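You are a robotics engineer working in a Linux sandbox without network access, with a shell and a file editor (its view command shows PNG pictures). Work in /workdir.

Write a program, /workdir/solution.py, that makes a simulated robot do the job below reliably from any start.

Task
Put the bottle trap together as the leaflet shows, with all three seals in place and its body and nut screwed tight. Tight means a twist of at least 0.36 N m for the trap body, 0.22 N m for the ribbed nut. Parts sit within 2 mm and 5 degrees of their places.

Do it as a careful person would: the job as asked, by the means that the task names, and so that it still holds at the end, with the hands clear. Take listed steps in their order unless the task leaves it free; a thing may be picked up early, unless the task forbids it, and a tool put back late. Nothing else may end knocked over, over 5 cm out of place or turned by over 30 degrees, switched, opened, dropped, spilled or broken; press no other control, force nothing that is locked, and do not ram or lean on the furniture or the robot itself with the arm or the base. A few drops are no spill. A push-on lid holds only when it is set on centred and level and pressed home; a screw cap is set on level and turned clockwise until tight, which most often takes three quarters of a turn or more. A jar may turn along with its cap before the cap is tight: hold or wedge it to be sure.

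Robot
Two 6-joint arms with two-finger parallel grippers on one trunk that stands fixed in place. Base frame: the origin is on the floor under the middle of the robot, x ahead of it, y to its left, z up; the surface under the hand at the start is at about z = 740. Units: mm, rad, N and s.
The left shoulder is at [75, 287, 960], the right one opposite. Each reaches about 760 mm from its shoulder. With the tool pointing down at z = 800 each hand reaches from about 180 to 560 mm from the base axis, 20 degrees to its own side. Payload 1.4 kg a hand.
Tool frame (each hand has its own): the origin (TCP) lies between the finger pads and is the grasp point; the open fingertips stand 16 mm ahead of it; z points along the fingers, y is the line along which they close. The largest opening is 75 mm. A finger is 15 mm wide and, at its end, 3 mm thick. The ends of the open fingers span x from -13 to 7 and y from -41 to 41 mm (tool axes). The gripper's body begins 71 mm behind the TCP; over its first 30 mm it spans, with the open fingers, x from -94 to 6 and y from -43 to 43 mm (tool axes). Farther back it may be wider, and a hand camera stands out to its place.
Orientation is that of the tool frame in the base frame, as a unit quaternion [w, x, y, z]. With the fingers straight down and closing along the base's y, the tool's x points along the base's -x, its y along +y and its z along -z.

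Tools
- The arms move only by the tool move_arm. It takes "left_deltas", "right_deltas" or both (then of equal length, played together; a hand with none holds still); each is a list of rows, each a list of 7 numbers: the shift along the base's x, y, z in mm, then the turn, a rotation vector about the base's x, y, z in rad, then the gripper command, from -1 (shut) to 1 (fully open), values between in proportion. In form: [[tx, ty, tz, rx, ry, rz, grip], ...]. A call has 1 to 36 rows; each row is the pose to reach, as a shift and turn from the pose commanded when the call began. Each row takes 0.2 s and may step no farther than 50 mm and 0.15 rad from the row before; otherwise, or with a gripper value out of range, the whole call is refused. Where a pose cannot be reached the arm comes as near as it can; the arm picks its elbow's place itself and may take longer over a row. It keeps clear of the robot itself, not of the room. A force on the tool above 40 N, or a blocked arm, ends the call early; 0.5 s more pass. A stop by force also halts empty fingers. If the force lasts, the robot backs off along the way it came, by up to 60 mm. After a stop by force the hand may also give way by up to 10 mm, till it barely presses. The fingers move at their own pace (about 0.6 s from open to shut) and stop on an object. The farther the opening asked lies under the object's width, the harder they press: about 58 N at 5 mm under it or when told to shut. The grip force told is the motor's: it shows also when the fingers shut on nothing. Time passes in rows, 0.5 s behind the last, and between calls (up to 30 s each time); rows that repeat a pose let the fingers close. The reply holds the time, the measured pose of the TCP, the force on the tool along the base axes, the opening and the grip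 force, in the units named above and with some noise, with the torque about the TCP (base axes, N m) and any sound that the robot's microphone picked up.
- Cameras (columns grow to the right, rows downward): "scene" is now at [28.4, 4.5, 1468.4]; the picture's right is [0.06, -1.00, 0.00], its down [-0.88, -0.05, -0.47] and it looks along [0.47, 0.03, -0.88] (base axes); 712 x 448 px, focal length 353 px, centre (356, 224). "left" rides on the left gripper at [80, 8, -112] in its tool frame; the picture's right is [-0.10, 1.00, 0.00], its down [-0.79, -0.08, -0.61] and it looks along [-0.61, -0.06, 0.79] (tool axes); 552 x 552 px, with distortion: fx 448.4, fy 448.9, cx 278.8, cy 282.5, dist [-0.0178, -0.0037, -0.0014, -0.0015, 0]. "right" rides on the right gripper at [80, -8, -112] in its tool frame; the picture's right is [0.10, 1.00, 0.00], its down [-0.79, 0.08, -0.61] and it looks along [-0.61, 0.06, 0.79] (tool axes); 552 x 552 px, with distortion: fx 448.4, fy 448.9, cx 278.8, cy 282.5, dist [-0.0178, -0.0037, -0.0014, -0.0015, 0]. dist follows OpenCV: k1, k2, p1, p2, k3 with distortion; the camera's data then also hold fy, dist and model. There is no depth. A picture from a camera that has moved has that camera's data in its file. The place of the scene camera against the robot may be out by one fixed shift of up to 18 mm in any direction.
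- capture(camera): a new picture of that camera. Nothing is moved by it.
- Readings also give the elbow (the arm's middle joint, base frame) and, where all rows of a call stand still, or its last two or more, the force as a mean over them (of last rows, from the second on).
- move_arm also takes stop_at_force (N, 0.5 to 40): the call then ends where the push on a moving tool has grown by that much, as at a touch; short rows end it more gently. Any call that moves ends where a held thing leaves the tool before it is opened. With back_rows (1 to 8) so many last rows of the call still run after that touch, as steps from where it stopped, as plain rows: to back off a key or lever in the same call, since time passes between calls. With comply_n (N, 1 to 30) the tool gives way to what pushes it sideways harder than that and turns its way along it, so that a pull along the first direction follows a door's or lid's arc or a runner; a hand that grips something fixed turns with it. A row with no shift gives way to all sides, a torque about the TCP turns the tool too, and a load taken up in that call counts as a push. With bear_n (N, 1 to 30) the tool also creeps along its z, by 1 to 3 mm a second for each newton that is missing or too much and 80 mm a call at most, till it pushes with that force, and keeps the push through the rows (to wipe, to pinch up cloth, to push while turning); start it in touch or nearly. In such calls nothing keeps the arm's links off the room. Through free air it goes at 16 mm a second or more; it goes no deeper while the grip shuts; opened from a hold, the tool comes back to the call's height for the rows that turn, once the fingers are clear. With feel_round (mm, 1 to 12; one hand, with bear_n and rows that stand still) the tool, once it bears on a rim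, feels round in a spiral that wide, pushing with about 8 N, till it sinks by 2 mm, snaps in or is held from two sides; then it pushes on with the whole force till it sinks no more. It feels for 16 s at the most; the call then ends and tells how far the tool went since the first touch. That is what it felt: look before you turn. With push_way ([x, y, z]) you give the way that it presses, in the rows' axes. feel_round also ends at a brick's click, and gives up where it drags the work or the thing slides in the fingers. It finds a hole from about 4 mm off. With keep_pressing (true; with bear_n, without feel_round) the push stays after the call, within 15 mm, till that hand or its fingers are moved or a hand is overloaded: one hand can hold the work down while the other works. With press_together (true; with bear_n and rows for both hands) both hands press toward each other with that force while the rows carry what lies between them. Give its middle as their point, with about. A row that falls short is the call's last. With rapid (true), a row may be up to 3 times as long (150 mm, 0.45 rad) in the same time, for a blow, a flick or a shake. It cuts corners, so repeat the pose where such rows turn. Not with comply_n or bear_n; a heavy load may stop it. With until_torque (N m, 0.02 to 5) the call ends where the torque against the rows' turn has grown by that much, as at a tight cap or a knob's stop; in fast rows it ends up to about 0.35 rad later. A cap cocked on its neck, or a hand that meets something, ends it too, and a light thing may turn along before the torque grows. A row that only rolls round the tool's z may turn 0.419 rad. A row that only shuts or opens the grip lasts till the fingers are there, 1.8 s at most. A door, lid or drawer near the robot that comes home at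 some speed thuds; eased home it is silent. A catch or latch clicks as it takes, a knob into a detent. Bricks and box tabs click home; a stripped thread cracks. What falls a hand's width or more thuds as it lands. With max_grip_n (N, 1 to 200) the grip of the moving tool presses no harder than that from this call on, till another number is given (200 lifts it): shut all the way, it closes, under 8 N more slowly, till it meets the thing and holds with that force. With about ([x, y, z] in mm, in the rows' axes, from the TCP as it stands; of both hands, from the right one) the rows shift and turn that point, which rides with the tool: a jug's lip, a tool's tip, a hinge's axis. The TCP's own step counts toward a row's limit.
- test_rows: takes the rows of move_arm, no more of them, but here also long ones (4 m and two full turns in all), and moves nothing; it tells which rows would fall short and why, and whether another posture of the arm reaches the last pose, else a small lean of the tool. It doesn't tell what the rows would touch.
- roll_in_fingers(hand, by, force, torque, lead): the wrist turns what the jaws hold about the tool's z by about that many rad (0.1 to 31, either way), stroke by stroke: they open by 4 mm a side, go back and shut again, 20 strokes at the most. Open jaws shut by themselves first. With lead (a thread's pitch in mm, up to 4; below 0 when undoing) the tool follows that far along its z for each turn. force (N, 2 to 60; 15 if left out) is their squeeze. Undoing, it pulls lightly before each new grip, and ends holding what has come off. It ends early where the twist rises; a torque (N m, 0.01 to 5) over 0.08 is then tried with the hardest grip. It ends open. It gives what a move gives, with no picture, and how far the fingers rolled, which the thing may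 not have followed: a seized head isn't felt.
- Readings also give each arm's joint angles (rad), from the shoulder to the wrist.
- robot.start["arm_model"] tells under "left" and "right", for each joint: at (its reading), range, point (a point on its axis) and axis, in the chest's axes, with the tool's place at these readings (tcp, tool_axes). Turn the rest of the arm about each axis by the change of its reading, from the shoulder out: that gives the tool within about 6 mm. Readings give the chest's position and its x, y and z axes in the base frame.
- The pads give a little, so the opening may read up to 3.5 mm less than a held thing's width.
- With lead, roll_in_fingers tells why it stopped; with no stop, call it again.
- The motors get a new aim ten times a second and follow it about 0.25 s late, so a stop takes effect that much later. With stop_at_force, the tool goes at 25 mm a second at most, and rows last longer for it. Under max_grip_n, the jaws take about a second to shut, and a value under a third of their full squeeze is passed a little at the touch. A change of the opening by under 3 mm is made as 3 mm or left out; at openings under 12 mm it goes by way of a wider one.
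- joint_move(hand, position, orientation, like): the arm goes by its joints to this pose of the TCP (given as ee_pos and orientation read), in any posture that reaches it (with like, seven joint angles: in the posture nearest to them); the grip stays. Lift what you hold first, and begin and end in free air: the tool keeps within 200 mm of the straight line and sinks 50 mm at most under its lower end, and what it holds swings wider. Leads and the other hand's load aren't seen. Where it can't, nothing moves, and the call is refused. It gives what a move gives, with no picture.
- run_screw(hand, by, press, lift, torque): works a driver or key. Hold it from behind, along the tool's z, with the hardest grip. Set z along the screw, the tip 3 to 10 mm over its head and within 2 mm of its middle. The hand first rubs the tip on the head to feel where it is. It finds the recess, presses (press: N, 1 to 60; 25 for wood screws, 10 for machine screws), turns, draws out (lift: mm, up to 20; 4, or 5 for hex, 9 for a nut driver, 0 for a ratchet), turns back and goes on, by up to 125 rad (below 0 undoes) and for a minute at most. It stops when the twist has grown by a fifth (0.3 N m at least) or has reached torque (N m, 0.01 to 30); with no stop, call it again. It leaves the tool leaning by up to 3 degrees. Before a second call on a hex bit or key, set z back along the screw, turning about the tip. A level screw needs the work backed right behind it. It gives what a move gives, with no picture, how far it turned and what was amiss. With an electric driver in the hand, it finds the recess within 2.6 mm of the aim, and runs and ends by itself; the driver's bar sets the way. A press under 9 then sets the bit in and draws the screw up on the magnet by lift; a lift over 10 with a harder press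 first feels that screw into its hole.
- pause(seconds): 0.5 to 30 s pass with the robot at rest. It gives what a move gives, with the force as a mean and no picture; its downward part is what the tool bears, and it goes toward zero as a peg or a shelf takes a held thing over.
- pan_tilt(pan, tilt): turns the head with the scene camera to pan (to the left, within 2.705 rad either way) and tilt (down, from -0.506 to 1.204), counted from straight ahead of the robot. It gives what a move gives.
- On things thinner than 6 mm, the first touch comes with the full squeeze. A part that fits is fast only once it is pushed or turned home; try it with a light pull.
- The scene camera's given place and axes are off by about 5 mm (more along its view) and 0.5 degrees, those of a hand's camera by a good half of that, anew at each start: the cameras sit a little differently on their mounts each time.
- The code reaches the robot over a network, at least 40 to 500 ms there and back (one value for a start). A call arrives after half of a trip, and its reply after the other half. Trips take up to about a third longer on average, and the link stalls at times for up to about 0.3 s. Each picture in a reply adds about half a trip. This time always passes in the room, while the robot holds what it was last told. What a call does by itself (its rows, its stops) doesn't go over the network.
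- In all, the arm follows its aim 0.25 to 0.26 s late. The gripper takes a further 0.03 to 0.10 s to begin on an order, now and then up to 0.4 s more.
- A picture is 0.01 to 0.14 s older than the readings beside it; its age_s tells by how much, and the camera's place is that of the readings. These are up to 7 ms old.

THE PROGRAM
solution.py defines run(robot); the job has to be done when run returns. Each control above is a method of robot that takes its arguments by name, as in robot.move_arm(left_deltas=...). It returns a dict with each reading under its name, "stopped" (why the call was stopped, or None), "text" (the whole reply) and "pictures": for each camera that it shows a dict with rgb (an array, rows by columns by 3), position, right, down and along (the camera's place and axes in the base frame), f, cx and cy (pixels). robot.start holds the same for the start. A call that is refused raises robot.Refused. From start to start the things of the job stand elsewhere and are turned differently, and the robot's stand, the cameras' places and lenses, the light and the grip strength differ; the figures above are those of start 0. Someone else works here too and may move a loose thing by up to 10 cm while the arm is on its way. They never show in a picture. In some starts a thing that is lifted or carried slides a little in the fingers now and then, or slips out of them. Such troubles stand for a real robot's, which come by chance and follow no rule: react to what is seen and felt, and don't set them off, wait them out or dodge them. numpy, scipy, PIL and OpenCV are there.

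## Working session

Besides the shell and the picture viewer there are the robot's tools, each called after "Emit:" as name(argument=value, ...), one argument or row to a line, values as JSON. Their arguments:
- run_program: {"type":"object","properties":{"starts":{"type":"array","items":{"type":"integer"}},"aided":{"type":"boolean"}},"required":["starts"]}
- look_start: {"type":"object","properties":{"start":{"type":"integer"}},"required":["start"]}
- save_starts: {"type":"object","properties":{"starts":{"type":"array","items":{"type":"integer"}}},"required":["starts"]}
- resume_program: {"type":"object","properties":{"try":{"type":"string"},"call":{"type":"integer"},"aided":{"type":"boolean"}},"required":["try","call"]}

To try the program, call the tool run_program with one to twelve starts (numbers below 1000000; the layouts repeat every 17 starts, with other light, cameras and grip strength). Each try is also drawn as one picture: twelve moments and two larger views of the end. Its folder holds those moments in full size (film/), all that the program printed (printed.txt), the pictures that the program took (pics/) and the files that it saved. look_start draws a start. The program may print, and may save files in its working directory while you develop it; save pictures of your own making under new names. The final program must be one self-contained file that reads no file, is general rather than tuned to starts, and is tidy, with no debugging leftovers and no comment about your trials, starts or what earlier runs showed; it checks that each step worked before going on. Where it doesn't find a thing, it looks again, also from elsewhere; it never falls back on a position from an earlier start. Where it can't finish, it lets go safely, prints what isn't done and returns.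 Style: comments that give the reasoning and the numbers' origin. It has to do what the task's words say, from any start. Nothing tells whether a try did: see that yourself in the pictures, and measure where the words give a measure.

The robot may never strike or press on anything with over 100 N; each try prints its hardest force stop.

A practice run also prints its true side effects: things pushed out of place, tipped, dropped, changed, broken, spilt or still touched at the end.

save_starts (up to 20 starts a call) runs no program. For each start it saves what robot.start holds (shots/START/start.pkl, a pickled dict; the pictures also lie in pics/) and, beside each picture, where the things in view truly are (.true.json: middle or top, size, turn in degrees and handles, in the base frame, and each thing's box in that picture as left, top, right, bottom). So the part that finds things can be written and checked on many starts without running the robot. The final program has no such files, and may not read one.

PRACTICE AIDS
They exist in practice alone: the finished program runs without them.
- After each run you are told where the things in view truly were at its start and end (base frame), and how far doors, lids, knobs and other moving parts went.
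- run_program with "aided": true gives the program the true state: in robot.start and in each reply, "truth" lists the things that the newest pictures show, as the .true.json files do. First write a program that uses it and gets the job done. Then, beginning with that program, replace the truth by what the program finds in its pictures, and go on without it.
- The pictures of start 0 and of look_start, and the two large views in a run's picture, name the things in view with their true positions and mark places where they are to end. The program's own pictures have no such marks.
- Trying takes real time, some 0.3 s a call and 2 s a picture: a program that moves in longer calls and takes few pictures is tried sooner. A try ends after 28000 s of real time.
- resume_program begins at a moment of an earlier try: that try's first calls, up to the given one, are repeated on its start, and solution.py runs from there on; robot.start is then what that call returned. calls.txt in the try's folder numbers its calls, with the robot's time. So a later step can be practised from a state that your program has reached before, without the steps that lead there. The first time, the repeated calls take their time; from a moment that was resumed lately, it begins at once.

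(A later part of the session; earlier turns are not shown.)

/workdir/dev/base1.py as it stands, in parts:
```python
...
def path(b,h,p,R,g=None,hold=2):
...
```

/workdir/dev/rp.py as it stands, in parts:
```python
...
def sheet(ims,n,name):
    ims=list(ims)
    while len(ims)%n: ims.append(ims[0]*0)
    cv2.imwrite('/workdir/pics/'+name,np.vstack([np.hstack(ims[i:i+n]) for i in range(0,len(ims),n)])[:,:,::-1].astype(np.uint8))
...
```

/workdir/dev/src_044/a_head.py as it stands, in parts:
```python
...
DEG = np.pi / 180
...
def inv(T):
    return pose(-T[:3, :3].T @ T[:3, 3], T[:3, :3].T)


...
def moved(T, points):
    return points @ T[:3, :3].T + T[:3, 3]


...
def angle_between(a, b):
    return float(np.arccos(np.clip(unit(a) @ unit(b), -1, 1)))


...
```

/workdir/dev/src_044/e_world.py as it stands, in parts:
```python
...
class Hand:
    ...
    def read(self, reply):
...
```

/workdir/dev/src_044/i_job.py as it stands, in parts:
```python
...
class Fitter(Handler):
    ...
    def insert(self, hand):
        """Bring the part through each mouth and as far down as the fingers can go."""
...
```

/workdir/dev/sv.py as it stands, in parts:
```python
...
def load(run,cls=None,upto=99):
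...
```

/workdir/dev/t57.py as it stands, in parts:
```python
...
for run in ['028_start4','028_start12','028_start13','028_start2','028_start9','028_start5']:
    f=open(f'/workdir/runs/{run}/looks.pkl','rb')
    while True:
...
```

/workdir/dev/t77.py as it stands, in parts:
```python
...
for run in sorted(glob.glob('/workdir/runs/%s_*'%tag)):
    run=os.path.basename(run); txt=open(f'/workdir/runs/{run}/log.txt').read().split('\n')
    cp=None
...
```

```bash
cd /workdir; cat src/f_rig.py
```

```text
# ---------------------------------------------------------------------------------------------------------------
# Moving and looking.

def paced(q, poses, shift, angle):
    """Rows along a fine path of joint angles, with steps up to shift (mm) and angle (rad), easing in and out."""
    steps = np.array([gap(a, b) for a, b in zip(poses[:-1], poses[1:])])
    way = np.r_[0, np.cumsum(np.maximum(np.linalg.norm(steps[:, :3], axis=1) / shift,
                                        np.linalg.norm(steps[:, 3:], axis=1) / angle) + 1e-6)]
    count, speeds = 1, np.zeros(1)
    while speeds.sum() < way[-1]:
        k = np.arange(count)  # no step under 2 mm: the arm does not answer to very small ones
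        speeds, count = np.clip(np.minimum((k + 1) / 2.5, (count - k - 0.5) / 3), min(1, 2.2 / shift), 1), count + 1
    marks = np.cumsum(speeds) / speeds.sum() * way[-1]
    return np.stack([np.interp(marks, way, column) for column in q.T], axis=1)


def admissible(hand, rows):
    """Rows of joint aims kept within the joints' ranges, with steps split that are over the 50 mm or 0.15 rad allowed."""
    rows = np.vstack([hand.aim, np.clip(rows, *(hand.kin.range + [0.01, -0.01]).T)])
    poses = hand.kin.forward(rows)[0]
    counts = [int(max(np.linalg.norm(d[:3]) / 47, np.linalg.norm(d[3:]) / 0.143)) + 1 for d in map(gap, poses, poses[1:])]
    return np.vstack([np.linspace(a, b, count + 1)[1:] for a, b, count in zip(rows, rows[1:], counts)])


class Rig:
    """The robot with what it knows of itself and of the room."""
    # Boxes round the plate that carries the arms, their two turrets, and the head's mast, as the cameras show them.
    STAND = [((-300, -440, 795), (170, 440, 865)), ((25, 237, 860), (125, 337, 1000)),
             ((25, -337, 860), (125, -237, 1000)), ((-20, -50, 0), (90, 50, 1500))]
    WALL = 505.0, 380.0  # how far to the right of the board's middle, and of the robot's, it is free

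    def __init__(self, robot):
        self.robot, self.world = robot, Filter()
        self.hands = [Hand(self.world, name, robot.start) for name in ("left", "right")]
        self.eyes = {hand.name: hand.eye for hand in self.hands}
        self.eyes["scene"] = Frame(self.world, GROUND, np.eye(4), np.zeros((6, 6)))
        self.board, self.leaflet = Thing(self.world, "board", BOARD), Thing(self.world, "leaflet", LEAFLET)
        self.parts = {name: Thing(self.world, name, shape) for name, shape in PARTS.items()}

    def other(self, hand):
        return self.hands[hand is self.hands[0]]

    def family(self, part):
        """The part and all that is built together with it."""
        return [other for other in self.parts.values() if other.root() is part.root()]

    def skin(self, parts, frame):
        return np.vstack([np.zeros((0, 3))] + [moved(inv(frame.pose()) @ part.pose(), part.shape.skin) for part in parts])

    def cargo(self, hand):
        """Points on what the hand carries, in tool axes."""
        return self.skin([part for part in self.parts.values() if part.root().parent is hand], hand)

    # -- Room

    def distance(self, points, but=()):
        """From points to the furniture, the robot's stand and the things that lie about."""
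        near = [points[..., 2] - TABLE, *(box_distance(points, *box) for box in self.STAND)]
        if self.board.known:
            near.append(np.maximum(self.WALL[0] - moved(inv(self.board.pose()), points)[..., 0],
                                   self.WALL[1] + points[..., 1]))
        # A part that is missing may be standing anywhere.
        near += [points[..., 2] - BOARD_TOP - np.ptp(self.skin(self.family(part), part)[:, 2])
                 for part in self.parts.values() if not part.known and part not in but]
        near = np.min(near, axis=0)
        for thing in [self.board, self.leaflet, *self.parts.values()]:
            if thing.known and thing not in but and thing.root().parent is GROUND:
                local = moved(inv(thing.pose()), points)
                # Only points that can come nearer than 40 mm matter.
                close = (local[..., 2] < 55 if thing is self.board else local[..., 1] > -90 if thing is self.leaflet
                         else np.sum(local ** 2, axis=-1) < (thing.shape.reach + 90) ** 2)
                near[close] = np.minimum(near[close], thing.shape.distance(local[close]))
        return near

    def clearance(self, hand, q, opening=None, cargo=np.zeros((0, 3)), but=()):
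        centres, radii = hand.balls(q, hand.opening if opening is None else opening, cargo)
        return (self.distance(centres, but) - radii).min(axis=-1)

    def gaps_to_other(self, hand, centres, radii, stance=None):
        """From balls of one arm to the other arm, as it stands or at these joint angles."""
        other = self.other(hand)
        theirs, large = other.balls(other.q if stance is None else stance, other.opening, self.cargo(other))
        squares = np.sum(centres ** 2, axis=-1)[..., None] + np.sum(theirs ** 2, axis=-1) - 2 * centres @ theirs.T
        return (np.sqrt(np.maximum(squares, 0)) - large).min(axis=-1) - radii

    def apart(self, hand, q, stance=None):
        return self.gaps_to_other(hand, *hand.balls(q, hand.opening, self.cargo(hand)), stance).min(axis=-1)

    # -- Moving

    def take_reply(self, reply):
        for hand in self.hands:
            hand.read(reply)
        self.reply = reply

    def drive(self, aims, **options):
        """Send rows of joint aims ({hand: rows}) as tool poses. Returns why it stopped early, if it did."""
        aims = {hand: admissible(hand, rows) for hand, rows in aims.items()}
        count = max(len(rows) for rows in aims.values())
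        aims = {hand: np.vstack([rows] + [rows[-1]] * (count - len(rows))) for hand, rows in aims.items()}
        for part in np.array_split(np.arange(count), -(-count // 36)):
            deltas = {}
            for hand, rows in aims.items():
                start, spin, deltas[hand.name + "_deltas"] = hand.kin.forward(hand.aim)[0], np.zeros(3), []
                for T in hand.kin.forward(rows[part])[0]:
                    short = Rotation.from_matrix(T[:3, :3] @ start[:3, :3].T).as_rotvec()
                    spin = min(short, short - 2 * np.pi * unit(short), key=lambda v: np.linalg.norm(v - spin))
                    deltas[hand.name + "_deltas"].append(np.r_[T[:3, 3] - start[:3, 3], spin, hand.grip].tolist())
            self.take_reply(self.robot.move_arm(**deltas, **options))
            stopped = self.reply["stopped"]
            for hand in self.hands:  # after a stop, both arms are commanded to where they are
                hand.aim = hand.q if stopped else aims[hand][part[-1]] if hand in aims else hand.aim
            if any(hand.load and not hand.holds() for hand in self.hands) or "left the tool" in (stopped or ""):
                raise Stuck("a part slipped out of the fingers")
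            if stopped:
                return stopped

    def follow(self, paths, shift=42.0, angle=0.135, free=True):
        """Move along fine paths of joint angles ({hand: path}). Each joint's aim leads it by what friction holds
        it back. Where a move through free air ends off its goal, as under a load, that is booked to the last aim, from
        which the next move is reckoned: little of a small miss, which is mostly chance, and most of a large one."""
        aims = {}
        for hand, path in paths.items():
            rows, aims[hand] = paced(path, hand.kin.forward(path)[0], shift, angle), []
            for step, row in zip(np.diff(np.vstack([hand.q, rows]), axis=0), rows):
                hand.way = np.clip(hand.way + step / (0.15 * DEG), -1, 1)
                aims[hand].append(row + hand.way * hand.FRICTION)
        stopped = self.drive(aims)
        if stopped:
            raise Stuck(stopped)
        for hand, path in paths.items():
            miss = np.linalg.norm((hand.poses(path[-1]) - hand.pose())[:3, 3])
            if free and miss < 25:  # more than that is an obstacle
                hand.aim = hand.aim + np.clip(miss / 6, 0.3, 0.8) * (0.6 if shift > 20 else 1) * (hand.q - path[-1])

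    def line(self, hand, *goals):
        """Joint angles along straight lines through these true tool poses."""
        ends = [hand.pose(), *goals]
        path = hand.solve(np.array([between(a, b, share) for a, b in zip(ends[:-1], ends[1:])
                                    for share in np.linspace(0, 1, 12)]))
        if hand.kin.leeway(path, 0.3).min() < -0.06:
            raise Stuck("a straight move leaves the reach of the arm")
        return path

    def glide(self, hand, *goals, speed=60.0, free=True):
        self.follow({hand: self.line(hand, *goals)}, speed * 0.2, min(0.13, speed * 0.002), free)

    def route(self, hand, goal):
        """A smooth path to these joint angles that keeps clear of everything, or None. It is a Bezier curve in
        joint space; its inner points are the ends raised, and then scattered more and more."""
        cargo, random = self.cargo(hand), np.random.default_rng(0)
        t = np.linspace(0, 1, 41)[:, None]
        weights = np.hstack([(1 - t) ** 3, 3 * t * (1 - t) ** 2, 3 * t * t * (1 - t), t ** 3])
        ends = np.array([hand.q, goal])
        ups = np.array([np.linalg.lstsq(hand.kin.jacobian(q) * np.r_[1, 1, 1, 50, 50, 50][:, None], np.r_[Z, 0, 0, 0],
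                                        rcond=None)[0] for q in ends])
        for scatter in (0, 0.15, 0.3, 0.5, 0.7):
            heights = np.array([(a, b) for a in (0, 60, 130, 220) for b in (0, 60, 130, 220)])
            inner = ends + np.diff(ends, axis=0) * [[1], [-1]] * (heights[..., None] == 0) / 3 + heights[..., None] * ups
            inner = np.repeat(inner, 3 if scatter else 1, axis=0)
            inner = inner + scatter * random.standard_normal(inner.shape)
            paths = weights @ np.concatenate([np.tile(hand.q, (len(inner), 1, 1)), inner,
                                              np.tile(goal, (len(inner), 1, 1))], axis=1)
            paths = paths[hand.kin.leeway(paths).min(axis=1) >= min(0.02, hand.kin.leeway(ends).min() - 0.005)]
            for path in paths[np.argsort(np.linalg.norm(np.diff(paths, axis=1), axis=2).sum(axis=1))]:
                # 25 mm to spare on the way, for the arm cuts corners; near its ends no less than it has there.
                centres, radii = hand.balls(path, max(hand.opening, 37.5 * (hand.grip + 1)), cargo)
                have = np.minimum(self.distance(centres) - radii, self.gaps_to_other(hand, centres, radii) - 15)
                need = np.min([np.minimum(have[k], 12) - 1 + 0.12 * np.linalg.norm(centres - centres[k], axis=-1)
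                               for k in (0, -1)], axis=0)
                if (have >= np.minimum(need, 25)).all():
                    return path

    def travel(self, hand, goals, then=(), first=True):
        """Go to the first of these joint angles to which there is a way, and tell whether there was one. If this arm
        comes first, the other gives way where it would hinder that or the poses to follow."""
        for goal in goals:
            needs = np.array([goal, *(hand.solve(T) for T in then)])
            path = self.route(hand, goal) if not first or self.apart(hand, needs).min() > 40 else None
            if path is None and first and self.park(self.other(hand)):
                path = self.route(hand, goal)
            if path is not None:
                self.follow({hand: path})
                return True
        return self.park(hand) and self.travel(hand, goals, then, first)  # from its own side more ways are open

    def park(self, *hands):
        """Move arms out to their own sides, where they hide nothing from the head. Tells whether any moved."""
        goals = {hand: hand.solve(pose([250, 30 + hand.side * 330, 990], DOWN)) for hand in hands}
        paths = {hand: self.route(hand, goal) for hand, goal in goals.items() if np.abs(goal - hand.q).max() > 0.1}
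        paths = {hand: path for hand, path in paths.items() if path is not None}
        if paths:
            self.follow(paths)
        return bool(paths)

    def relax(self, hand):
        """Aim the joints where they are, so that the arm does not spring when it is let go."""
        hand.way = np.zeros(6)
        self.drive({hand: np.array([hand.q] * 2)})

    def fingers(self, hand, opening, **options):
        hand.grip = float(np.clip(opening / 37.5 - 1, -1, 1))
        return self.drive({hand: hand.aim[None]}, **options)

    # -- Looking

    def picture(self, camera):
        """A new picture, with the arms masked out."""
        data = self.robot.capture(camera=camera)["pictures"][camera]
        if camera == "scene":  # the task gives its place as off by up to 18 + 5 mm and half a degree
            self.eyes[camera].reset(GROUND, camera_pose(data), spread_of(10, 0.5))
        picture = Picture(data)
        picture.camera, picture.eye = camera, self.eyes[camera]
        self.mask(picture)
        return picture

    def mask(self, picture):
        view = inv(picture.eye.pose())
        for hand in self.hands:
            gripper, links = hand.hulls()
            for points in gripper + ([] if hand.name == picture.camera else links):
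                picture.cover(moved(view, points), 4)

    def blockers(self, view, but):
        return [(part.shape, view @ part.pose()) for part in self.parts.values() if part.known and part is not but]

    def jolt(self, part, shift, degrees):
        """The part may have moved by about this much, with all that is built together with it."""
        root = part.root()
        if root.standing:
            root.doubt(spread_of((shift, shift, 0), (0, 0, 2 * degrees)))
        else:
            lever = adjoint(inv(root.pose()) @ part.pose())
            root.doubt(lever @ spread_of(shift, degrees) @ lever.T)

    def fit(self, picture, thing):
        """The thing's best fit near its expected place, and the error that even a perfect one has."""
        prior, spread = self.world.expect(thing, picture.eye)
        # The outlines are good to 0.2 mm; on a part that is half a degree, and half a percent of its distance.
        floor = spread_of(0.2, 0.1 if thing is self.board else 0.5)
        if thing is not self.board:
            floor[:3, :3] += np.outer(*[0.005 * inv(prior)[:3, 3]] * 2)
        return match(picture, thing.shape, prior, spread + floor, self.blockers(inv(picture.eye.pose()), thing)), floor

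    def measure(self, picture, thing, least=0.35, seek=False):
        """Fit a thing to the picture and take that in. Returns its quality, or None if it is not in view. With seek,
        a poor fit, or one over five standard deviations off, is tried again as if the thing had been pushed."""
        if not thing.known:
            return None
        fit, floor = self.fit(picture, thing)
        if fit.count < 20 or fit.share < 0.15:
            return None
        if seek and (fit.quality < 0.5 or fit.surprise > 25):
            before = self.world.cov.copy()
            self.jolt(thing, 5, 8)
            wide = self.fit(picture, thing)[0]
            if wide.share > 0.3 and wide.quality > np.clip(fit.quality + 0.12, 0.42, 0.55):
                self.log("wide", thing.name, fit.quality, wide.quality, gap(fit.pose, wide.pose) / SS)
                fit = wide
            else:
                self.world.cov = before
        if fit.quality > 0.4:  # a thing in full view never fits worse than that
            thing.misses = 0
        elif fit.quality < 0.3 and fit.share > 0.6:
            thing.misses += 1
        if fit.quality < least or fit.surprise > 25:
            return 0.0
        self.world.observe(thing, picture.eye, fit.pose, fit.info, fit.pull, floor)
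        return fit.quality

    def look(self, camera, *things):
        """Take a picture and measure the board, these things, and the others that are in view."""
        picture = self.picture(camera)
        self.measure(picture, self.board)
        seen = {thing: self.measure(picture, thing, seek=True) for thing in things}
        return {part: seen[part] if part in seen else self.measure(picture, part, 0.5) for part in self.parts.values()}

    def calibrate_mounts(self):
        """The fingers in the first pictures tell where each camera sits on its hand."""
        for hand in self.hands:
            prior, spread = self.world.expect(hand, hand.eye)
            fit = match(Picture(self.robot.start["pictures"][hand.name]), Fingers(hand.opening), prior, spread)
            if fit.quality > 0.5:
                self.world.observe(hand, hand.eye, fit.pose, fit.info, fit.pull, spread_of(0.3, 0.2))
```

```bash
cd /workdir; cat src/c_vision.py | sed -n 60,227p
```

```text
            slope = slope / (100 if paint == "wood" else level[..., None])
            least = {"plain": 0.012, "black": 0.04, "light": 0.025, "red": 0.04, "blue": 0.04, "wood": 0.05}[paint]
            self.slopes[paint] = slope, max(least, 3 * float(np.median(np.abs(slope[::5, ::5]))))
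        return self.slopes[paint]

    def edge_map(self, paint):
        """Per direction, how clearly (in %) an edge runs within about 2 pixels, less what is usual round there."""
        if paint not in self.maps:
            slope, half = self.slope(paint)
            size = np.hypot(slope[..., 0], slope[..., 1])
            clear = size ** 2 / (size ** 2 + (1.5 * half) ** 2)
            layers = []
            for a in np.arange(self.BINS if paint == "plain" else 2 * self.BINS) * np.pi / self.BINS:
                facing = (slope @ np.float32([np.cos(a), np.sin(a)])) / (size + 1e-6)
                facing = np.abs(facing) if paint == "plain" else facing
                layer = clear * np.clip((facing - 0.88) / 0.09, 0, 1)
                layer = cv2.GaussianBlur(cv2.dilate(cv2.blur(layer, (2, 2)), np.ones((3, 3))), (0, 0), 1.2)
                layers.append(np.int8(100 * (layer - 0.6 * cv2.blur(layer, (21, 21))) * self.free))
            self.maps[paint] = np.array(layers)
        return self.maps[paint]

    def support(self, pixels, inward, paints):
        """The edge map's value for each edge point; pixels may have further axes in front."""
        u, v = (np.clip(pixels[..., k] + 0.5, 0, self.size[k] - 1).astype(np.int32) for k in (0, 1))
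        bins = np.round(np.arctan2(inward[:, 1], inward[:, 0]) * self.BINS / np.pi).astype(int)
        result = np.zeros(u.shape, np.float32)
        for paint in set(paints):
            mine, layers = paints == paint, self.edge_map(paint)
            result[..., mine] = layers[bins[mine] % len(layers), v[..., mine], u[..., mine]]
        return result / 100

    def peaks(self, pixels, inward, paints, reach):
        """Offsets along each normal at which an edge of the same direction crosses it, and how clear they are."""
        offsets = np.arange(-reach - 1, reach + 2, 1.0)
        along = inward[:, ::-1] * [1, -1]
        clear = np.zeros((len(pixels), len(offsets)))
        for paint in set(paints):
            mine = paints == paint
            slope, half = self.slope(paint)
            across = sideways = 0
            for shift in (-1.5, 0, 1.5):
                at = ((pixels + shift * along)[mine, None] + offsets[:, None] * inward[mine, None]).astype(np.float32)
                found = cv2.remap(slope, at[..., 0], at[..., 1], cv2.INTER_LINEAR)
                normal = np.sum(found * inward[mine, None], axis=2)
                across = across + (np.abs(normal) if paint == "plain" else normal) / 3
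                sideways = sideways + np.abs(np.sum(found * along[mine, None], axis=2)) / 3
            clear[mine] = np.where(across > 1.5 * sideways, across, 0) / half
        before, here, after = clear[:, :-2], clear[:, 1:-1], clear[:, 2:]
        fine = 0.5 * (before - after) / np.minimum(before - 2 * here + after, -1e-6)
        weight = np.where((here > before) & (here >= after), here ** 2 / (here ** 2 + 1), 0)
        best = np.argsort(-weight, axis=1)[:, :4]
        return (np.take_along_axis(offsets[1:-1] + np.clip(fine, -0.5, 0.5), best, axis=1),
                np.take_along_axis(weight, best, axis=1))


@functools.lru_cache(maxsize=600)
def edges_from(shape, direction, distance, focal_length):
    """Edges hardly change with the eye's place, so they are worked out once for each rounded one."""
    return shape.edges(unit(np.array(direction, float)) * distance, max(1.0, 4 * distance / focal_length))


class Outline:
    """A shape's visible edges in a picture at pose T (camera axes), and how they move when T is nudged."""

    def __init__(self, picture, shape, T, blockers=(), rough=False):
        eye = inv(T)[:3, 3]
        distance = 400.0 if rough else 1.08 ** round(np.log(np.linalg.norm(eye)) / np.log(1.08))
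        rows, paints = edges_from(shape, tuple(np.round(unit(eye) * (5 if rough else 30))), distance, round(picture.f))
        self.whole = len(rows)
        points = moved(T, rows[:, 0])
        keep = points[:, 2] > 30
        if not rough:
            keep &= picture.shows(picture.project(points))
        for other, place in blockers:
            nearest = np.linalg.norm(np.cross(unit(points), place[:3, 3]), axis=1)
            test = keep & (nearest < other.reach)
            if test.any():
                keep[test] = ~other.cuts(moved(inv(place), points[test] - 0.7 * unit(points[test])), inv(place)[None, :3, 3])
        self.rows, self.paints, points = rows[keep], paints[keep], points[keep]
        self.pixels = picture.project(points)
        lens = np.zeros((len(points), 2, 3))
        lens[:, 0, 0] = lens[:, 1, 1] = 1
        lens[:, :, 2] = -points[:, :2] / points[:, 2:]
        lens = (lens * picture.f / points[:, 2:, None]) @ T[:3, :3]
        self.flow = np.concatenate([lens, np.cross(self.rows[:, :1], lens)], axis=2)
        tangent, outward = (np.einsum("nij,nj->ni", lens, self.rows[:, k]) for k in (1, 2))
        self.inward = unit(tangent[:, ::-1] * [1, -1])
        self.inward[np.sum(self.inward * outward, axis=1) > 0] *= -1
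        self.rate = np.einsum("ni,nij->nj", self.inward, self.flow)
        self.lengthwise = np.abs(self.rows[:, 1, 2]) > 0.5


def balanced(values, lengthwise):
    """The mean over a part's edge points, marked down if only its sides or only its rims fit, as straight lines do."""
    mean = values.mean(axis=-1)
    if min(lengthwise.mean(), 1 - lengthwise.mean()) < 0.1:
        return mean
    return 0.5 * mean + 0.5 * np.minimum(values[..., lengthwise].mean(axis=-1), values[..., ~lengthwise].mean(axis=-1))


class Fit:
    """A shape's pose in camera axes, fitted to the picture from a start, under a Gaussian prior."""
    PIXEL_NOISE = 0.8  # of one edge point; twice what is seen, because neighbours err alike

    def __init__(self, picture, shape, start, prior, spread, blockers=(), rounds=(6, 4, 3)):
        self.pose, self.quality, self.likeness, self.count, self.share = start, 0.0, 0.0, 0, 0.0
        self.info, self.pull, self.surprise = np.zeros((6, 6)), np.zeros(6), 0.0
        self.points, self.borne_out = np.zeros((0, 3)), np.zeros(0)  # the shape's edge points, and how well each fits
        prior_info = np.linalg.inv(spread)
        for reach in rounds:
            outline = Outline(picture, shape, self.pose, blockers)
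            self.count, self.share = len(outline.pixels), len(outline.pixels) / max(outline.whole, 1)
            if self.count < 12:
                self.quality = self.likeness = 0.0
                return
            offsets, clear = picture.peaks(outline.pixels, outline.inward, outline.paints, reach)
            home, d = gap(self.pose, prior), np.zeros(6)
            # Soft assignment of edges, with a tolerance that shrinks; 0.15 stands for "no edge here".
            for tolerance in np.geomspace(reach / 2, 0.8, 8):
                belief = clear * np.exp(-0.5 * ((offsets - (outline.rate @ d)[:, None]) / tolerance) ** 2)
                total = belief.sum(axis=1)
                target, weight = np.sum(belief * offsets, axis=1) / (total + 1e-9), total / (total + 0.15)
                weighted = outline.rate.T * weight / max(self.PIXEL_NOISE, tolerance) ** 2
                self.info = weighted @ outline.rate
                d = np.linalg.solve(self.info + prior_info, weighted @ target + prior_info @ home)
            self.pull = weighted @ (target - outline.rate @ d)
            self.pose = self.pose @ nudge(d)
            self.points, self.borne_out = outline.rows[:, 0], belief.max(axis=1)
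            self.quality = float(self.borne_out.mean())
        # Bare wood inside the outline speaks against it: there red is over twice blue, on the plastic it is not.
        inside = np.clip(outline.pixels + 3 * outline.inward, 0, picture.size - 1).astype(int)
        red, _, blue = picture.rgb[inside[:, 1], inside[:, 0]].T
        wood = np.mean((red > 2 * blue + 8) & (outline.paints == "plain"))
        self.likeness = float(balanced(self.borne_out, outline.lengthwise) * min(1, 1.25 - wood))
        home = gap(self.pose, prior)
        self.surprise = float(home @ prior_info @ home)


def match(picture, shape, prior, spread, blockers=()):
    """The best Fit within a prior. Where that leaves the edges several pixels of play, poses drawn from it are
    first tried against the edge maps, and the best ones bred, so that the fit starts at the right edges."""
    outline = Outline(picture, shape, prior, blockers)
    starts = [prior]
    if len(outline.pixels) >= 12:
        few = slice(None, None, len(outline.pixels) // 150 + 1)
        flow, root = outline.flow[few], np.linalg.cholesky(spread)
        play = np.sqrt(np.mean(np.sum((flow @ root) ** 2, axis=(1, 2))))
        if play > 1.5:
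            random = np.random.default_rng(0)
            draws = 1.3 * random.standard_normal((int(np.clip(12 * play ** 2, 400, 8000)), 6))
            for scatter in (6, 3, 1.5, 0):
                pixels = outline.pixels[few] + np.moveaxis(flow @ root @ draws.T, 2, 0)
                score = picture.support(pixels, outline.inward[few], outline.paints[few]).mean(axis=1)
                draws = draws[np.argsort(0.004 * np.sum(draws ** 2, axis=1) - score)[:40]]
                if scatter:
                    children = np.repeat(draws, 20, axis=0)
                    draws = np.vstack([draws, children + min(0.7, scatter / play) * random.standard_normal(children.shape)])
            chosen = [np.zeros(6)]
            for draw in draws:
                apart = [np.sqrt(np.mean((outline.rate @ root @ (draw - other)) ** 2)) for other in chosen]
                if min(apart) > 2 and len(chosen) < 4:
                    chosen.append(draw)
            starts = [prior @ nudge(root @ draw) for draw in chosen]
    fits = [Fit(picture, shape, start, prior, spread, blockers) for start in starts]
    most = max(fit.count for fit in fits) + 1
    return max(fits, key=lambda fit: fit.quality * np.sqrt(fit.count / most) - 0.003 * fit.surprise)
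```

```bash
cd /workdir; cat src/e_world.py; grep -n -A32 "^PARTS" src/b_shapes.py
```

```text
# ---------------------------------------------------------------------------------------------------------------
# Where everything truly is. The arms' readings are off by degrees, so one Kalman filter learns the errors of the
# joints and of the cameras' mounts together with the places of the things, from every picture that is taken.

class Filter:
    SIZE = 160

    def __init__(self):
        self.cov, self.used, self.members = np.zeros((self.SIZE, self.SIZE)), 0, []

    def enrol(self, member, spread):
        slot = slice(self.used, self.used + len(spread))
        self.used, self.cov[slot, slot] = slot.stop, spread
        self.members.append(member)
        return slot

    def relative(self, frame, reference):
        """The frame's pose in the reference's axes, and its nudge per error of the state."""
        T = inv(reference.pose()) @ frame.pose()
        return T, frame.rate() - adjoint(inv(T)) @ reference.rate()

    def expect(self, frame, reference):
        T, rate = self.relative(frame, reference)
        return T, rate @ self.cov @ rate.T

    def observe(self, frame, reference, seen, info, pull=0, floor=0):
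        """Take in that the frame is at pose seen in the reference's axes, with this information matrix."""
        T, rate = self.relative(frame, reference)
        shared = self.cov @ rate.T
        gain = shared @ np.linalg.inv(np.eye(6) + info @ (rate @ shared + floor))
        change = gain @ (info @ gap(T, seen) + pull)
        self.cov -= gain @ info @ shared.T
        self.cov = (self.cov + self.cov.T) / 2
        for member in self.members:
            member.correct(change[member.slot])


class Ground:
    """The base frame."""

    def pose(self):
        return np.eye(4)

    def rate(self):
        return np.zeros((6, Filter.SIZE))


GROUND = Ground()


class Frame:
    """A pose in a parent's axes, whose error is part of the filter's state."""

    def __init__(self, world, parent, local, spread):
        self.world, self.parent, self.local = world, parent, local
        self.slot = world.enrol(self, spread)

    def pose(self):
        return self.parent.pose() @ self.local

    def rate(self):
        rate = adjoint(inv(self.local)) @ self.parent.rate()
        rate[:, self.slot] += np.eye(6)
        return rate

    def correct(self, change):
        self.local = self.local @ nudge(change)

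    def doubt(self, spread):
        self.world.cov[self.slot, self.slot] += spread

    def reset(self, parent, local, spread):
        """Forget what was known."""
        self.parent, self.local = parent, local
        self.world.cov[self.slot] = self.world.cov[:, self.slot] = 0
        self.doubt(spread)

    def hang(self, parent, spread):
        """From now on it moves with another parent; it may have shifted by spread in the change."""
        change = np.eye(Filter.SIZE)
        self.local, change[self.slot] = self.world.relative(self, parent)
        self.parent, self.world.cov = parent, change @ self.world.cov @ change.T
        self.doubt(spread)


class Thing(Frame):
    def __init__(self, world, name, shape):
        super().__init__(world, GROUND, np.eye(4), np.zeros((6, 6)))
        self.name, self.shape = name, shape
        self.found = self.standing = False   # standing: it has been set upright on the board and left there
        self.misses, self.lost_at = 0, None  # pictures in a row that should have shown it; where it was last

    def root(self):
        """The thing that this one is built on."""
        return self.parent.root() if isinstance(self.parent, Thing) else self

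    @property
    def known(self):
        return self.root().found


class Hand:
    """An arm as the frame of its tool: true joint angle = reading + offset + drift + play + sag."""
    # Sizes in degrees, from fits to pictures of the board: fixed offsets, errors that change slowly with the
    # posture, backlash, and sag per N m.
    OFFSET, DRIFT, PLAY = (1.0, 1.0, 1.0, 2.0, 2.5, 3.5), (0.1, 0.1, 0.1, 0.2, 0.2, 0.2), (0.05, 0.04, 0.05, 0.1, 0.1, 0.1)
    SAG = (0, 0.1, 0.15, 0.7, 0.7, 0)
    STIFFNESS = np.array([80.0, 80, 80, 10, 10, 10])  # of the motors' control, N m per rad, measured by pressing
    FRICTION = np.array([0.03, 0.28, 0.15, 0.1, 0.08, 0.1]) * DEG  # how far a joint trails its aim, from step tests

    def __init__(self, world, name, start):
        self.world, self.name, self.side = world, name, 1 if name == "left" else -1
        self.kin = Kinematics(start["arm_model"][name], np.array(start["chest position"]))
        self.shoulder = pose(self.kin.points[1])
        self.base = Frame(world, GROUND, self.shoulder, spread_of(6, 1.0))
        self.errors = np.zeros(24)
        self.sigmas = np.r_[self.OFFSET, self.DRIFT, self.PLAY, self.SAG] * DEG
        self.slot = world.enrol(self, np.diag(self.sigmas ** 2))
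        self.q = self.angles(start)
        self.aim, self.grip = self.q, 1.0  # as last commanded
        self.load, self.width = None, 0.0  # the part in its fingers, and their opening when they took it
        self.way = np.zeros(6)             # which way each joint last turned
        self.read(start)
        # The camera's given place is off by about 2.5 mm and 0.3 degrees, as the task says.
        self.eye = Frame(world, self, inv(self.kin.forward(self.q)[0]) @ camera_pose(start["pictures"][name]),
                         spread_of(2.7, 0.25))

    def angles(self, reply):
        """The joint angles behind the tool's pose, which is read more finely than they are."""
        w, x, y, z = reply[self.name + "_orientation"]
        return self.kin.inverse(pose(reply[self.name + "_ee_pos"], Rotation.from_quat([x, y, z, w]).as_matrix()))

    def read(self, reply):
        q = self.angles(reply)
        # A move lets part of the drift and the play be forgotten, over some 0.5 rad and 1 degree.
        way = np.maximum(np.abs(q - self.q) - 0.1 * DEG, 0)
        keep = np.ones(Filter.SIZE)
        keep[self.slot][6:18] = np.exp(-np.r_[np.full(6, np.linalg.norm(way) / 0.5), way / DEG])
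        self.world.cov *= np.outer(keep, keep)
        self.world.cov[self.slot, self.slot] += np.diag(self.sigmas ** 2 * (1 - keep[self.slot] ** 2))
        self.errors *= keep[self.slot]
        self.q, self.opening = q, reply[self.name + "_grip_width"]
        self.force = np.array(reply.get(self.name + "_mean force", reply[self.name + "_ft_force"]))
        self.moment = np.array(reply[self.name + "_moment"])
        self.tool = None

    def holds(self):
        return self.opening > self.width / 2

    def correct(self, change):
        self.errors, self.tool = self.errors + change, None

    def bias(self, q):
        return self.errors[:18].reshape(3, 6).sum(axis=0) + self.errors[18:] * self.kin.weight(q)

    def pose(self):
        if self.tool is None:
            self.tool = self.poses(self.q)
        return self.tool

    def poses(self, q):
        """The tool's true poses at these readings."""
        return self.base.pose() @ inv(self.shoulder) @ self.kin.forward(q + self.bias(q))[0]

    def solve(self, T):
        """The readings at which the tool truly has these poses."""
        q = self.kin.inverse(self.shoulder @ inv(self.base.pose()) @ T)
        return q - self.bias(q)

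    def rate(self):
        q = self.q + self.bias(self.q)
        rate = adjoint(inv(self.pose()) @ self.base.pose()) @ self.base.rate()
        joints = np.kron(np.eye(2), self.kin.forward(q)[0][:3, :3].T) @ self.kin.jacobian(q)
        rate[:, self.slot] += np.hstack([joints] * 3 + [joints * self.kin.weight(q)])
        return rate

    def balls(self, q, opening, cargo=np.zeros((0, 3))):
        """Centres (..., n, 3) and radii of balls that fill the gripper, the links and what the hand carries."""
        tool, points, _ = self.kin.forward(q + self.bias(q))
        own = np.vstack([np.c_[cargo, np.zeros(len(cargo))], gripper_balls(opening)])
        elbow, wrist, motor, hub = (points[..., k, None, :] for k in (2, 3, 4, 5))
        share = np.linspace(0, 1, 6)[:, None]
        centres = [own[:, :3] @ tool[..., :3, :3].swapaxes(-1, -2) + tool[..., None, :3, 3], hub, motor,
                   wrist + share * (elbow - wrist)]
        radii = np.r_[own[:, 3], 38, 42, 48, 45, 45, 48, 55, 60]
        return moved(self.base.pose() @ inv(self.shoulder), np.concatenate(centres, axis=-2)), radii

    def hulls(self):
        """Sets of points whose hulls cover the arm as it stands."""
        centres, radii = self.balls(self.q, self.opening)
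        centres, radii = np.vstack([centres, self.shoulder[:3, 3]]), np.r_[radii, 50]
        cube = unit(np.array(np.meshgrid(*[(-1, 0, 1)] * 3), float).reshape(3, -1).T)
        chains = [(-15, -14, -9), (-13, -11), (-10,), (-9, -8, -7), (-7, -2), (-2, -1)]
        return ([moved(self.pose(), points) for points in Fingers(self.opening).corners()],
                [np.vstack([centres[k] + radii[k] * cube for k in chain]) for chain in chains])


def camera_pose(data):
    return pose(data["position"], Rotation.from_matrix(np.c_[data["right"], data["down"], data["along"]]).as_matrix())


208:PARTS = {
209-    "cup": Part("plain", Lathe([(0, -27), (25.9, -27), (27.7, -23.5), (28.4, 10.9), (30, 10.9), (30, 15.4),
210-                                (26.65, 15.4), (26.65, 26.5), (23.65, 26.5), (23.65, -24), (0, -24)])),
211-    "seal": Part("black", Lathe(ring_outline(28.35, 1.7, 1.7))),
212-    "body": Part("plain",
213-                 Lathe([(27.4, -41), (30, -41), (30, -32), (28.6, -28), (27.45, 21.2), (22.2, 29), (22.2, 41),
214-                        (19.5, 41), (19.5, 24.7), (16.15, 24.7), (16.15, 22.2), (24.8, 20), (24.8, -34), (27.4, -34)],
215-                       dull=[9]),
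216-                 Lathe([(17.1, 22), (17.1, 39.2), (20.15, 39.2), (20.15, 55.6), (14.5, 55.6), (14.5, 22)],
217-                       pose([0, 0, -3], turn(Y * np.pi / 2)), dull=[0, 5])),
218-    "tube": Part("plain", Lathe([(13.15, -48.45), (15.85, -48.45), (15.85, 37.4), (18.7, 37.4), (18.7, 48.45),
219-                                 (16.9, 48.45), (16.9, 39.8), (13.15, 39.8)])),
220-    "cone": Part("red", Lathe([(16.5, -3.8), (18.5, -3.8), (22, 0.8), (22, 3.7), (16.5, 3.7)])),
221-    "nut": Part("plain", Lathe([(23.8, -9.1), (26.3, -9.1), (26.2, 9.3), (16.9, 9.3), (16.9, 7.2), (23.8, 7.2)])),
222-    "pipe": Part("plain", Lathe([(13.3, -41.35), (15.9, -41.35), (15.9, 31.3), (24, 31.3), (24, 41.35), (21.7, 41.35),
223-                                 (21.7, 35.35), (13.3, 35.35)])),
224-    "washer": Part("blue", Lathe(ring_outline(17.1, 3.3, 2.25))),
225-}
226-BOARD, LEAFLET = Board(), Leaflet()
```

```bash
cd /workdir; cat dev/ov.py; cat dev/rp.py; for d in runs/044_start12[0-7]; do echo $d; grep -E "seat tube|looks.*'tube'|looks.*'cone'" $d/log.txt | cut -c1-110 | awk 'NR<=1 || /seat/ || (/cone/ && !c++)'; done
```

```text
import sys,cv2,numpy as np
# ov.py run n1 n2 ... [crop] : sheet of overlays
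run=sys.argv[1]; ims=[]
for a in sys.argv[2:]:
    n,*c=a.split(':'); im=cv2.imread(f'/workdir/runs/{run}/o{int(n):03d}.jpg')
    if c:
        x,y,w=map(int,c[0].split(',')); im=im[y:y+w,x:x+w]
    im=cv2.resize(im,(500,500),interpolation=cv2.INTER_AREA); cv2.putText(im,n,(5,20),0,.7,(0,255,255),2); ims.append(im)
while len(ims)%3 and len(ims)>3: ims.append(ims[0]*0)
cv2.imwrite('/workdir/pics/a.png',np.vstack([np.hstack(ims[i:i+3]) for i in range(0,len(ims),3)]))
# offline: replay the replies of a run
import glob,pickle,sys,time
for _f in sorted(glob.glob(__import__('os').environ.get('SRC','/workdir/src')+'/*.py'))+['/workdir/dev/devlib.py']: exec(compile(open(_f).read(),_f,'exec'))
def LOG(*a): print(*[round(float(x),2) if isinstance(x,(float,np.floating)) else x for x in a])
def replies(p):
    f=open('/workdir/runs/%s/replies.pkl'%p,'rb'); L=[]
    while True:
        try: L.append(pickle.load(f))
        except EOFError: return L
class Replay:
    class Refused(Exception): pass
    def __init__(s,run): s.L=replies(run); s.start=s.L[0][2]; s.k=0
    def __getattr__(s,name):
        def call(**kw):
            s.k+=1
            assert s.L[s.k][0]==name,(s.k,name,s.L[s.k][0])
            return s.L[s.k][2]
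        return call
def sheet(ims,n,name):
    ims=list(ims)
    while len(ims)%n: ims.append(ims[0]*0)
    cv2.imwrite('/workdir/pics/'+name,np.vstack([np.hstack(ims[i:i+n]) for i in range(0,len(ims),n)])[:,:,::-1].astype(np.uint8))
Rig.look=_look
def offline(folder,call,cls=None):
    class R: start={}; Refused=Exception
    cwd=os.getcwd(); os.chdir('/tmp')
    rig=restore(cls or Fitter,R,folder,call); os.chdir(cwd); return rig
runs/044_start120
[183 402/771] looks [('body', [0.73, 0.62]), ('tube', [0.85, 0.54])]
[201 424/808] seat tube 0.54 [-0.3 -0.9  5.5] [-4.1 -4.5]
[215 451/850] looks [('body', [0.79, 0.61]), ('cone', [0.91, 0.84])]
runs/044_start121
[169 426/854] looks [('body', [0.56, 0.67]), ('tube', [0.84, 0.57])]
[198 468/921] seat tube 0.52 [ 2.7 -1.3  8.1] [-0.1 -0.9]
[212 503/968] looks [('body', [0.58, 0.63]), ('cone', [0.61, 0.92])]
runs/044_start122
[246 596/1068] looks [('body', [0.66, None]), ('tube', [0.77, 0.7])]
[288 674/1191] seat tube 0.57 [-2.4  1.6  4.4] [-0.1  0.4]
[304 710/1243] looks [('body', [0.7, 0.66]), ('cone', [0.92, 0.78])]
runs/044_start123
[194 452/909] looks [('body', [0.65, None]), ('tube', [0.83, 0.71])]
[220 494/979] seat tube 0.55 [2.6 0.8 5.1] [3.8 0.6]
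[237 536/1035] looks [('body', [0.64, 0.61]), ('cone', [0.9, 0.93])]
runs/044_start124
[203 421/857] looks [('body', [0.56, None]), ('tube', [0.86, 0.68])]
[246 469/944] seat tube 0 [-0.1  0.1  5.3] [0. 0.]
[262 502/994] looks [('body', [0.65, 0.61]), ('cone', [0.9, 0.76])]
runs/044_start125
[195 437/834] looks [('body', [0.7, None]), ('tube', [0.82, 0.7])]
[286 600/1105] seat tube 0.55 [-1.1  1.4  4.9] [-0.9  3.9]
[303 635/1149] looks [('body', [0.79, 0.7]), ('cone', [0.86, 0.72])]
runs/044_start126
[228 471/929] looks [('body', [0.68, None]), ('tube', [0.81, 0.82])]
[265 522/1028] seat tube 0.61 [0.6 0.2 4.7] [-0.2  3.7]
[282 553/1077] looks [('body', [0.67, 0.6]), ('cone', [0.92, 0.93])]
runs/044_start127
[191 410/825] looks [('body', [0.66, 0.65]), ('tube', [0.78, 0.57])]
[216 438/878] seat tube 0.5 [1.4 1.1 5.2] [5.3 0.1]
[232 467/922] looks [('body', [0.66, 0.64]), ('cone', [0.91, 0.87])]
```

```bash
cd /workdir; cat > /tmp/v1.py <<'EOF'
import pickle,numpy as np,cv2,re,sys
sys.path.insert(0,'dev')
exec(open('dev/rp.py').read())
def looks(run):
    f=open(f'runs/{run}/looks.pkl','rb')
    while True:
        try: yield pickle.load(f)
        except EOFError: return
ims=[]
for run,ns in [('044_start120',(186,200,201)),('044_start121',(168,197,198)),('044_start124',(202,245,246)),('044_start126',(227,264,265)),('044_start125',(194,285,286))]:
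    L={l['n']:l for l in looks(run)}
    log=open(f'runs/{run}/log.txt').read()
    n0=int(re.search(r'\[(\d+) [^\]]*\] set down body',log[log.index('home body'):]).group(1))
    for n in (n0,)+ns[1:]:
        l=L[n]; T=l['poses']['body']; p=(T@[0,0,38,1])[:3]; uv=p[:2]/p[2]*l['f']+l['centre']; r=int(32/p[2]*l['f'])
        im=l['rgb'].astype(np.float32); im=cv2.getRectSubPix(im,(2*r,2*r),tuple(map(float,uv))); im=np.clip(im*230/np.percentile(im,98),0,255)
        ims.append(cv2.resize(im,(260,260),interpolation=cv2.INTER_CUBIC).clip(0,255))
ims=np.array(ims).reshape(5,3,260,260,3).swapaxes(0,1).reshape(-1,260,260,3)
sheet(list(ims),5,'a.png')
EOF
python /tmp/v1.py
```

```text
(no output)
```

View /workdir/pics/a.png

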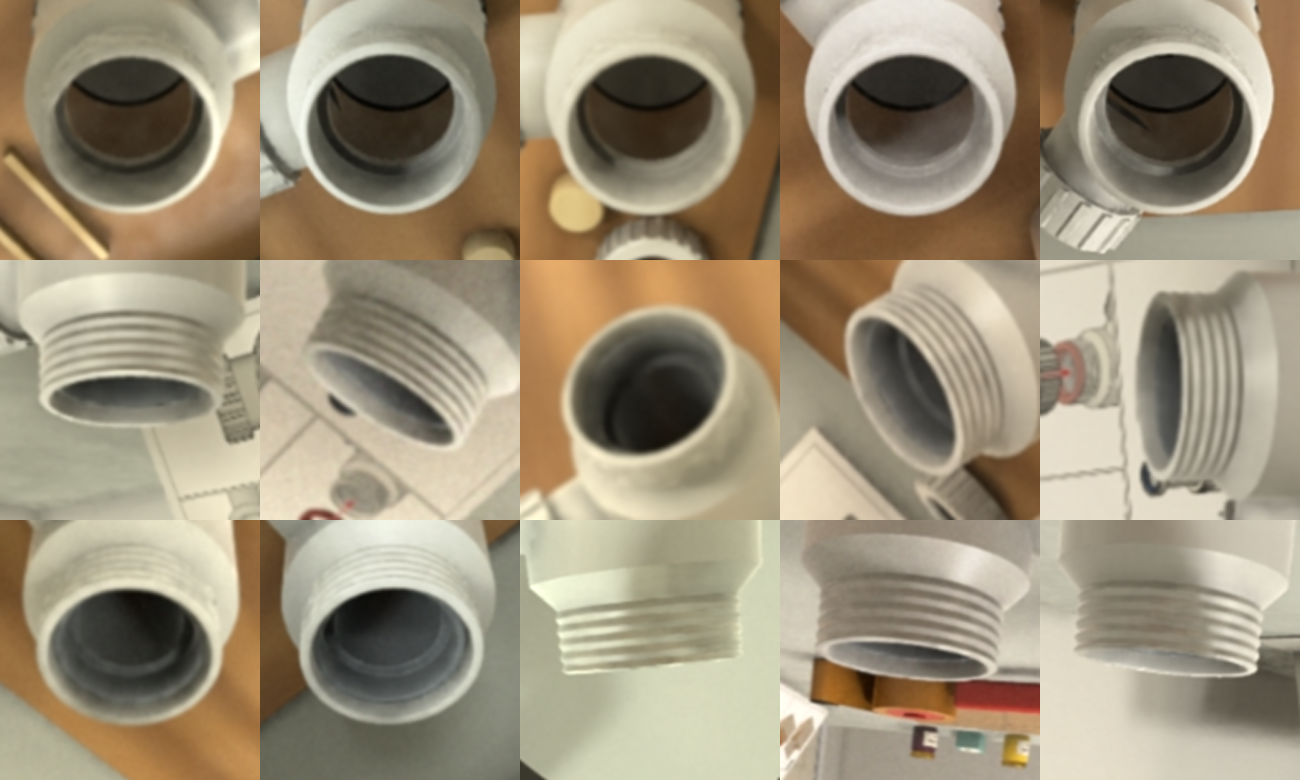

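```bash
cd /workdir; cat > /tmp/v2.py <<'EOF'
import pickle,numpy as np,cv2,re,sys,glob
exec(open('dev/rp.py').read())
def looks(run):
    f=open(f'{run}/looks.pkl','rb')
    while True:
        try: yield pickle.load(f)
        except EOFError: return
a=np.arange(36)*np.pi/18
def ring(r,z): return np.c_[r*np.cos(a),r*np.sin(a),0*a+z]
out=[]
for run in sorted(glob.glob('runs/044_*')+glob.glob('runs/041_*')+glob.glob('runs/039_*')):
    log=open(f'{run}/log.txt').read()
    if 'seat tube' not in log: continue
    n0=int(re.search(r'\[(\d+) [^\]]*\] set down body',log[log.index('home body'):]).group(1))
    n1=int(re.search(r'\[(\d+) [^\]]*\] looks [^\n]*tube',log).group(1))
    n2=int(re.findall(r'\[(\d+) [^\]]*\] seat tube',log)[-1])
    n3=int(re.search(r'\[(\d+) [^\]]*\] looks [^\n]*cone',log).group(1))
    for l in looks(run):
        n=l['n']; kind=0 if n0<=n<n1-1 else 1 if n2-1<=n<n3-1 else None
        if kind is None: continue
        T=l['poses']['body']; eye=inv(T)[:3,3]-41*Z; slant=angle_between(eye,Z)/DEG
        if slant>65 or not l['quality'].get('body'): continue
        im=l['rgb'].astype(np.float32); free=np.unpackbits(l['free'])[:552*552].reshape(552,552)
        def at(P):
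            p=moved(T,P); uv=np.round(p[:,:2]/p[:,2:]*l['f']+l['centre']).astype(int)
            if (uv<0).any() or (uv>551).any() or not free[uv[:,1],uv[:,0]].all(): return None
            return im[uv[:,1],uv[:,0]]
        rim=at(ring(20.9,41)); ins=at(np.vstack([ring(r,41) for r in (4,8,11,14)]))
        if rim is None or ins is None: continue
        t=lambda c: np.log((c[:,2].mean())/(c[:,0].mean()))
        out.append((kind,t(ins)-t(rim),slant,np.linalg.norm(eye),ins.mean()/rim.mean(),run,n))
for k in (0,1):
    o=sorted([x for x in out if x[0]==k],key=lambda x:x[1]); print(k,len(o))
    for x in o[:6]+o[-6:]: print('  %.3f slant %.0f d %.0f br %.2f %s %d'%x[1:])
    for lo,hi in ((0,25),(25,45),(45,65)):
        v=[x[1] for x in o if lo<=x[2]<hi]
        if v: print(lo,hi,len(v),np.round(np.percentile(v,[0,10,50,90,100]),3).tolist())
EOF
python /tmp/v2.py
```

```text
0 24
  -0.426 slant 25 d 189 br 0.27 runs/041_start112 185
  -0.413 slant 27 d 191 br 0.24 runs/039_start69 163
  -0.363 slant 27 d 181 br 0.23 runs/039_start90 162
  -0.311 slant 27 d 185 br 0.27 runs/044_start120 171
  -0.307 slant 26 d 178 br 0.27 runs/041_start118 175
  -0.267 slant 27 d 180 br 0.26 runs/039_start68 196
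  -0.174 slant 25 d 179 br 0.29 runs/044_start123 181
  -0.162 slant 25 d 184 br 0.30 runs/039_start74 203
  -0.162 slant 25 d 182 br 0.35 runs/039_start83 180
  -0.147 slant 26 d 180 br 0.38 runs/041_start109 202
  -0.133 slant 25 d 181 br 0.38 runs/044_start126 199
  -0.122 slant 27 d 185 br 0.29 runs/041_start115 143
0 25 1 [-0.222, -0.222, -0.222, -0.222, -0.222]
25 45 23 [-0.426, -0.353, -0.211, -0.15, -0.122]
1 24
  -0.166 slant 21 d 195 br 0.22 runs/041_start109 267
  0.034 slant 62 d 255 br 0.31 runs/039_start83 228
  0.034 slant 38 d 252 br 0.22 runs/044_start124 245
  0.049 slant 53 d 191 br 0.43 runs/041_start106 214
  0.061 slant 38 d 193 br 0.36 runs/039_start68 236
  0.066 slant 61 d 256 br 0.40 runs/039_start90 207
  0.098 slant 50 d 256 br 0.36 runs/041_start109 266
  0.102 slant 38 d 192 br 0.29 runs/044_start127 216
  0.104 slant 39 d 191 br 0.35 runs/044_start121 198
  0.105 slant 39 d 200 br 0.28 runs/039_start76 216
  0.107 slant 40 d 199 br 0.37 runs/041_start115 172
  0.115 slant 39 d 200 br 0.35 runs/041_start104 180
0 25 1 [-0.166, -0.166, -0.166, -0.166, -0.166]
25 45 11 [0.034, 0.061, 0.093, 0.107, 0.115]
45 65 12 [0.034, 0.051, 0.08, 0.094, 0.098]
```

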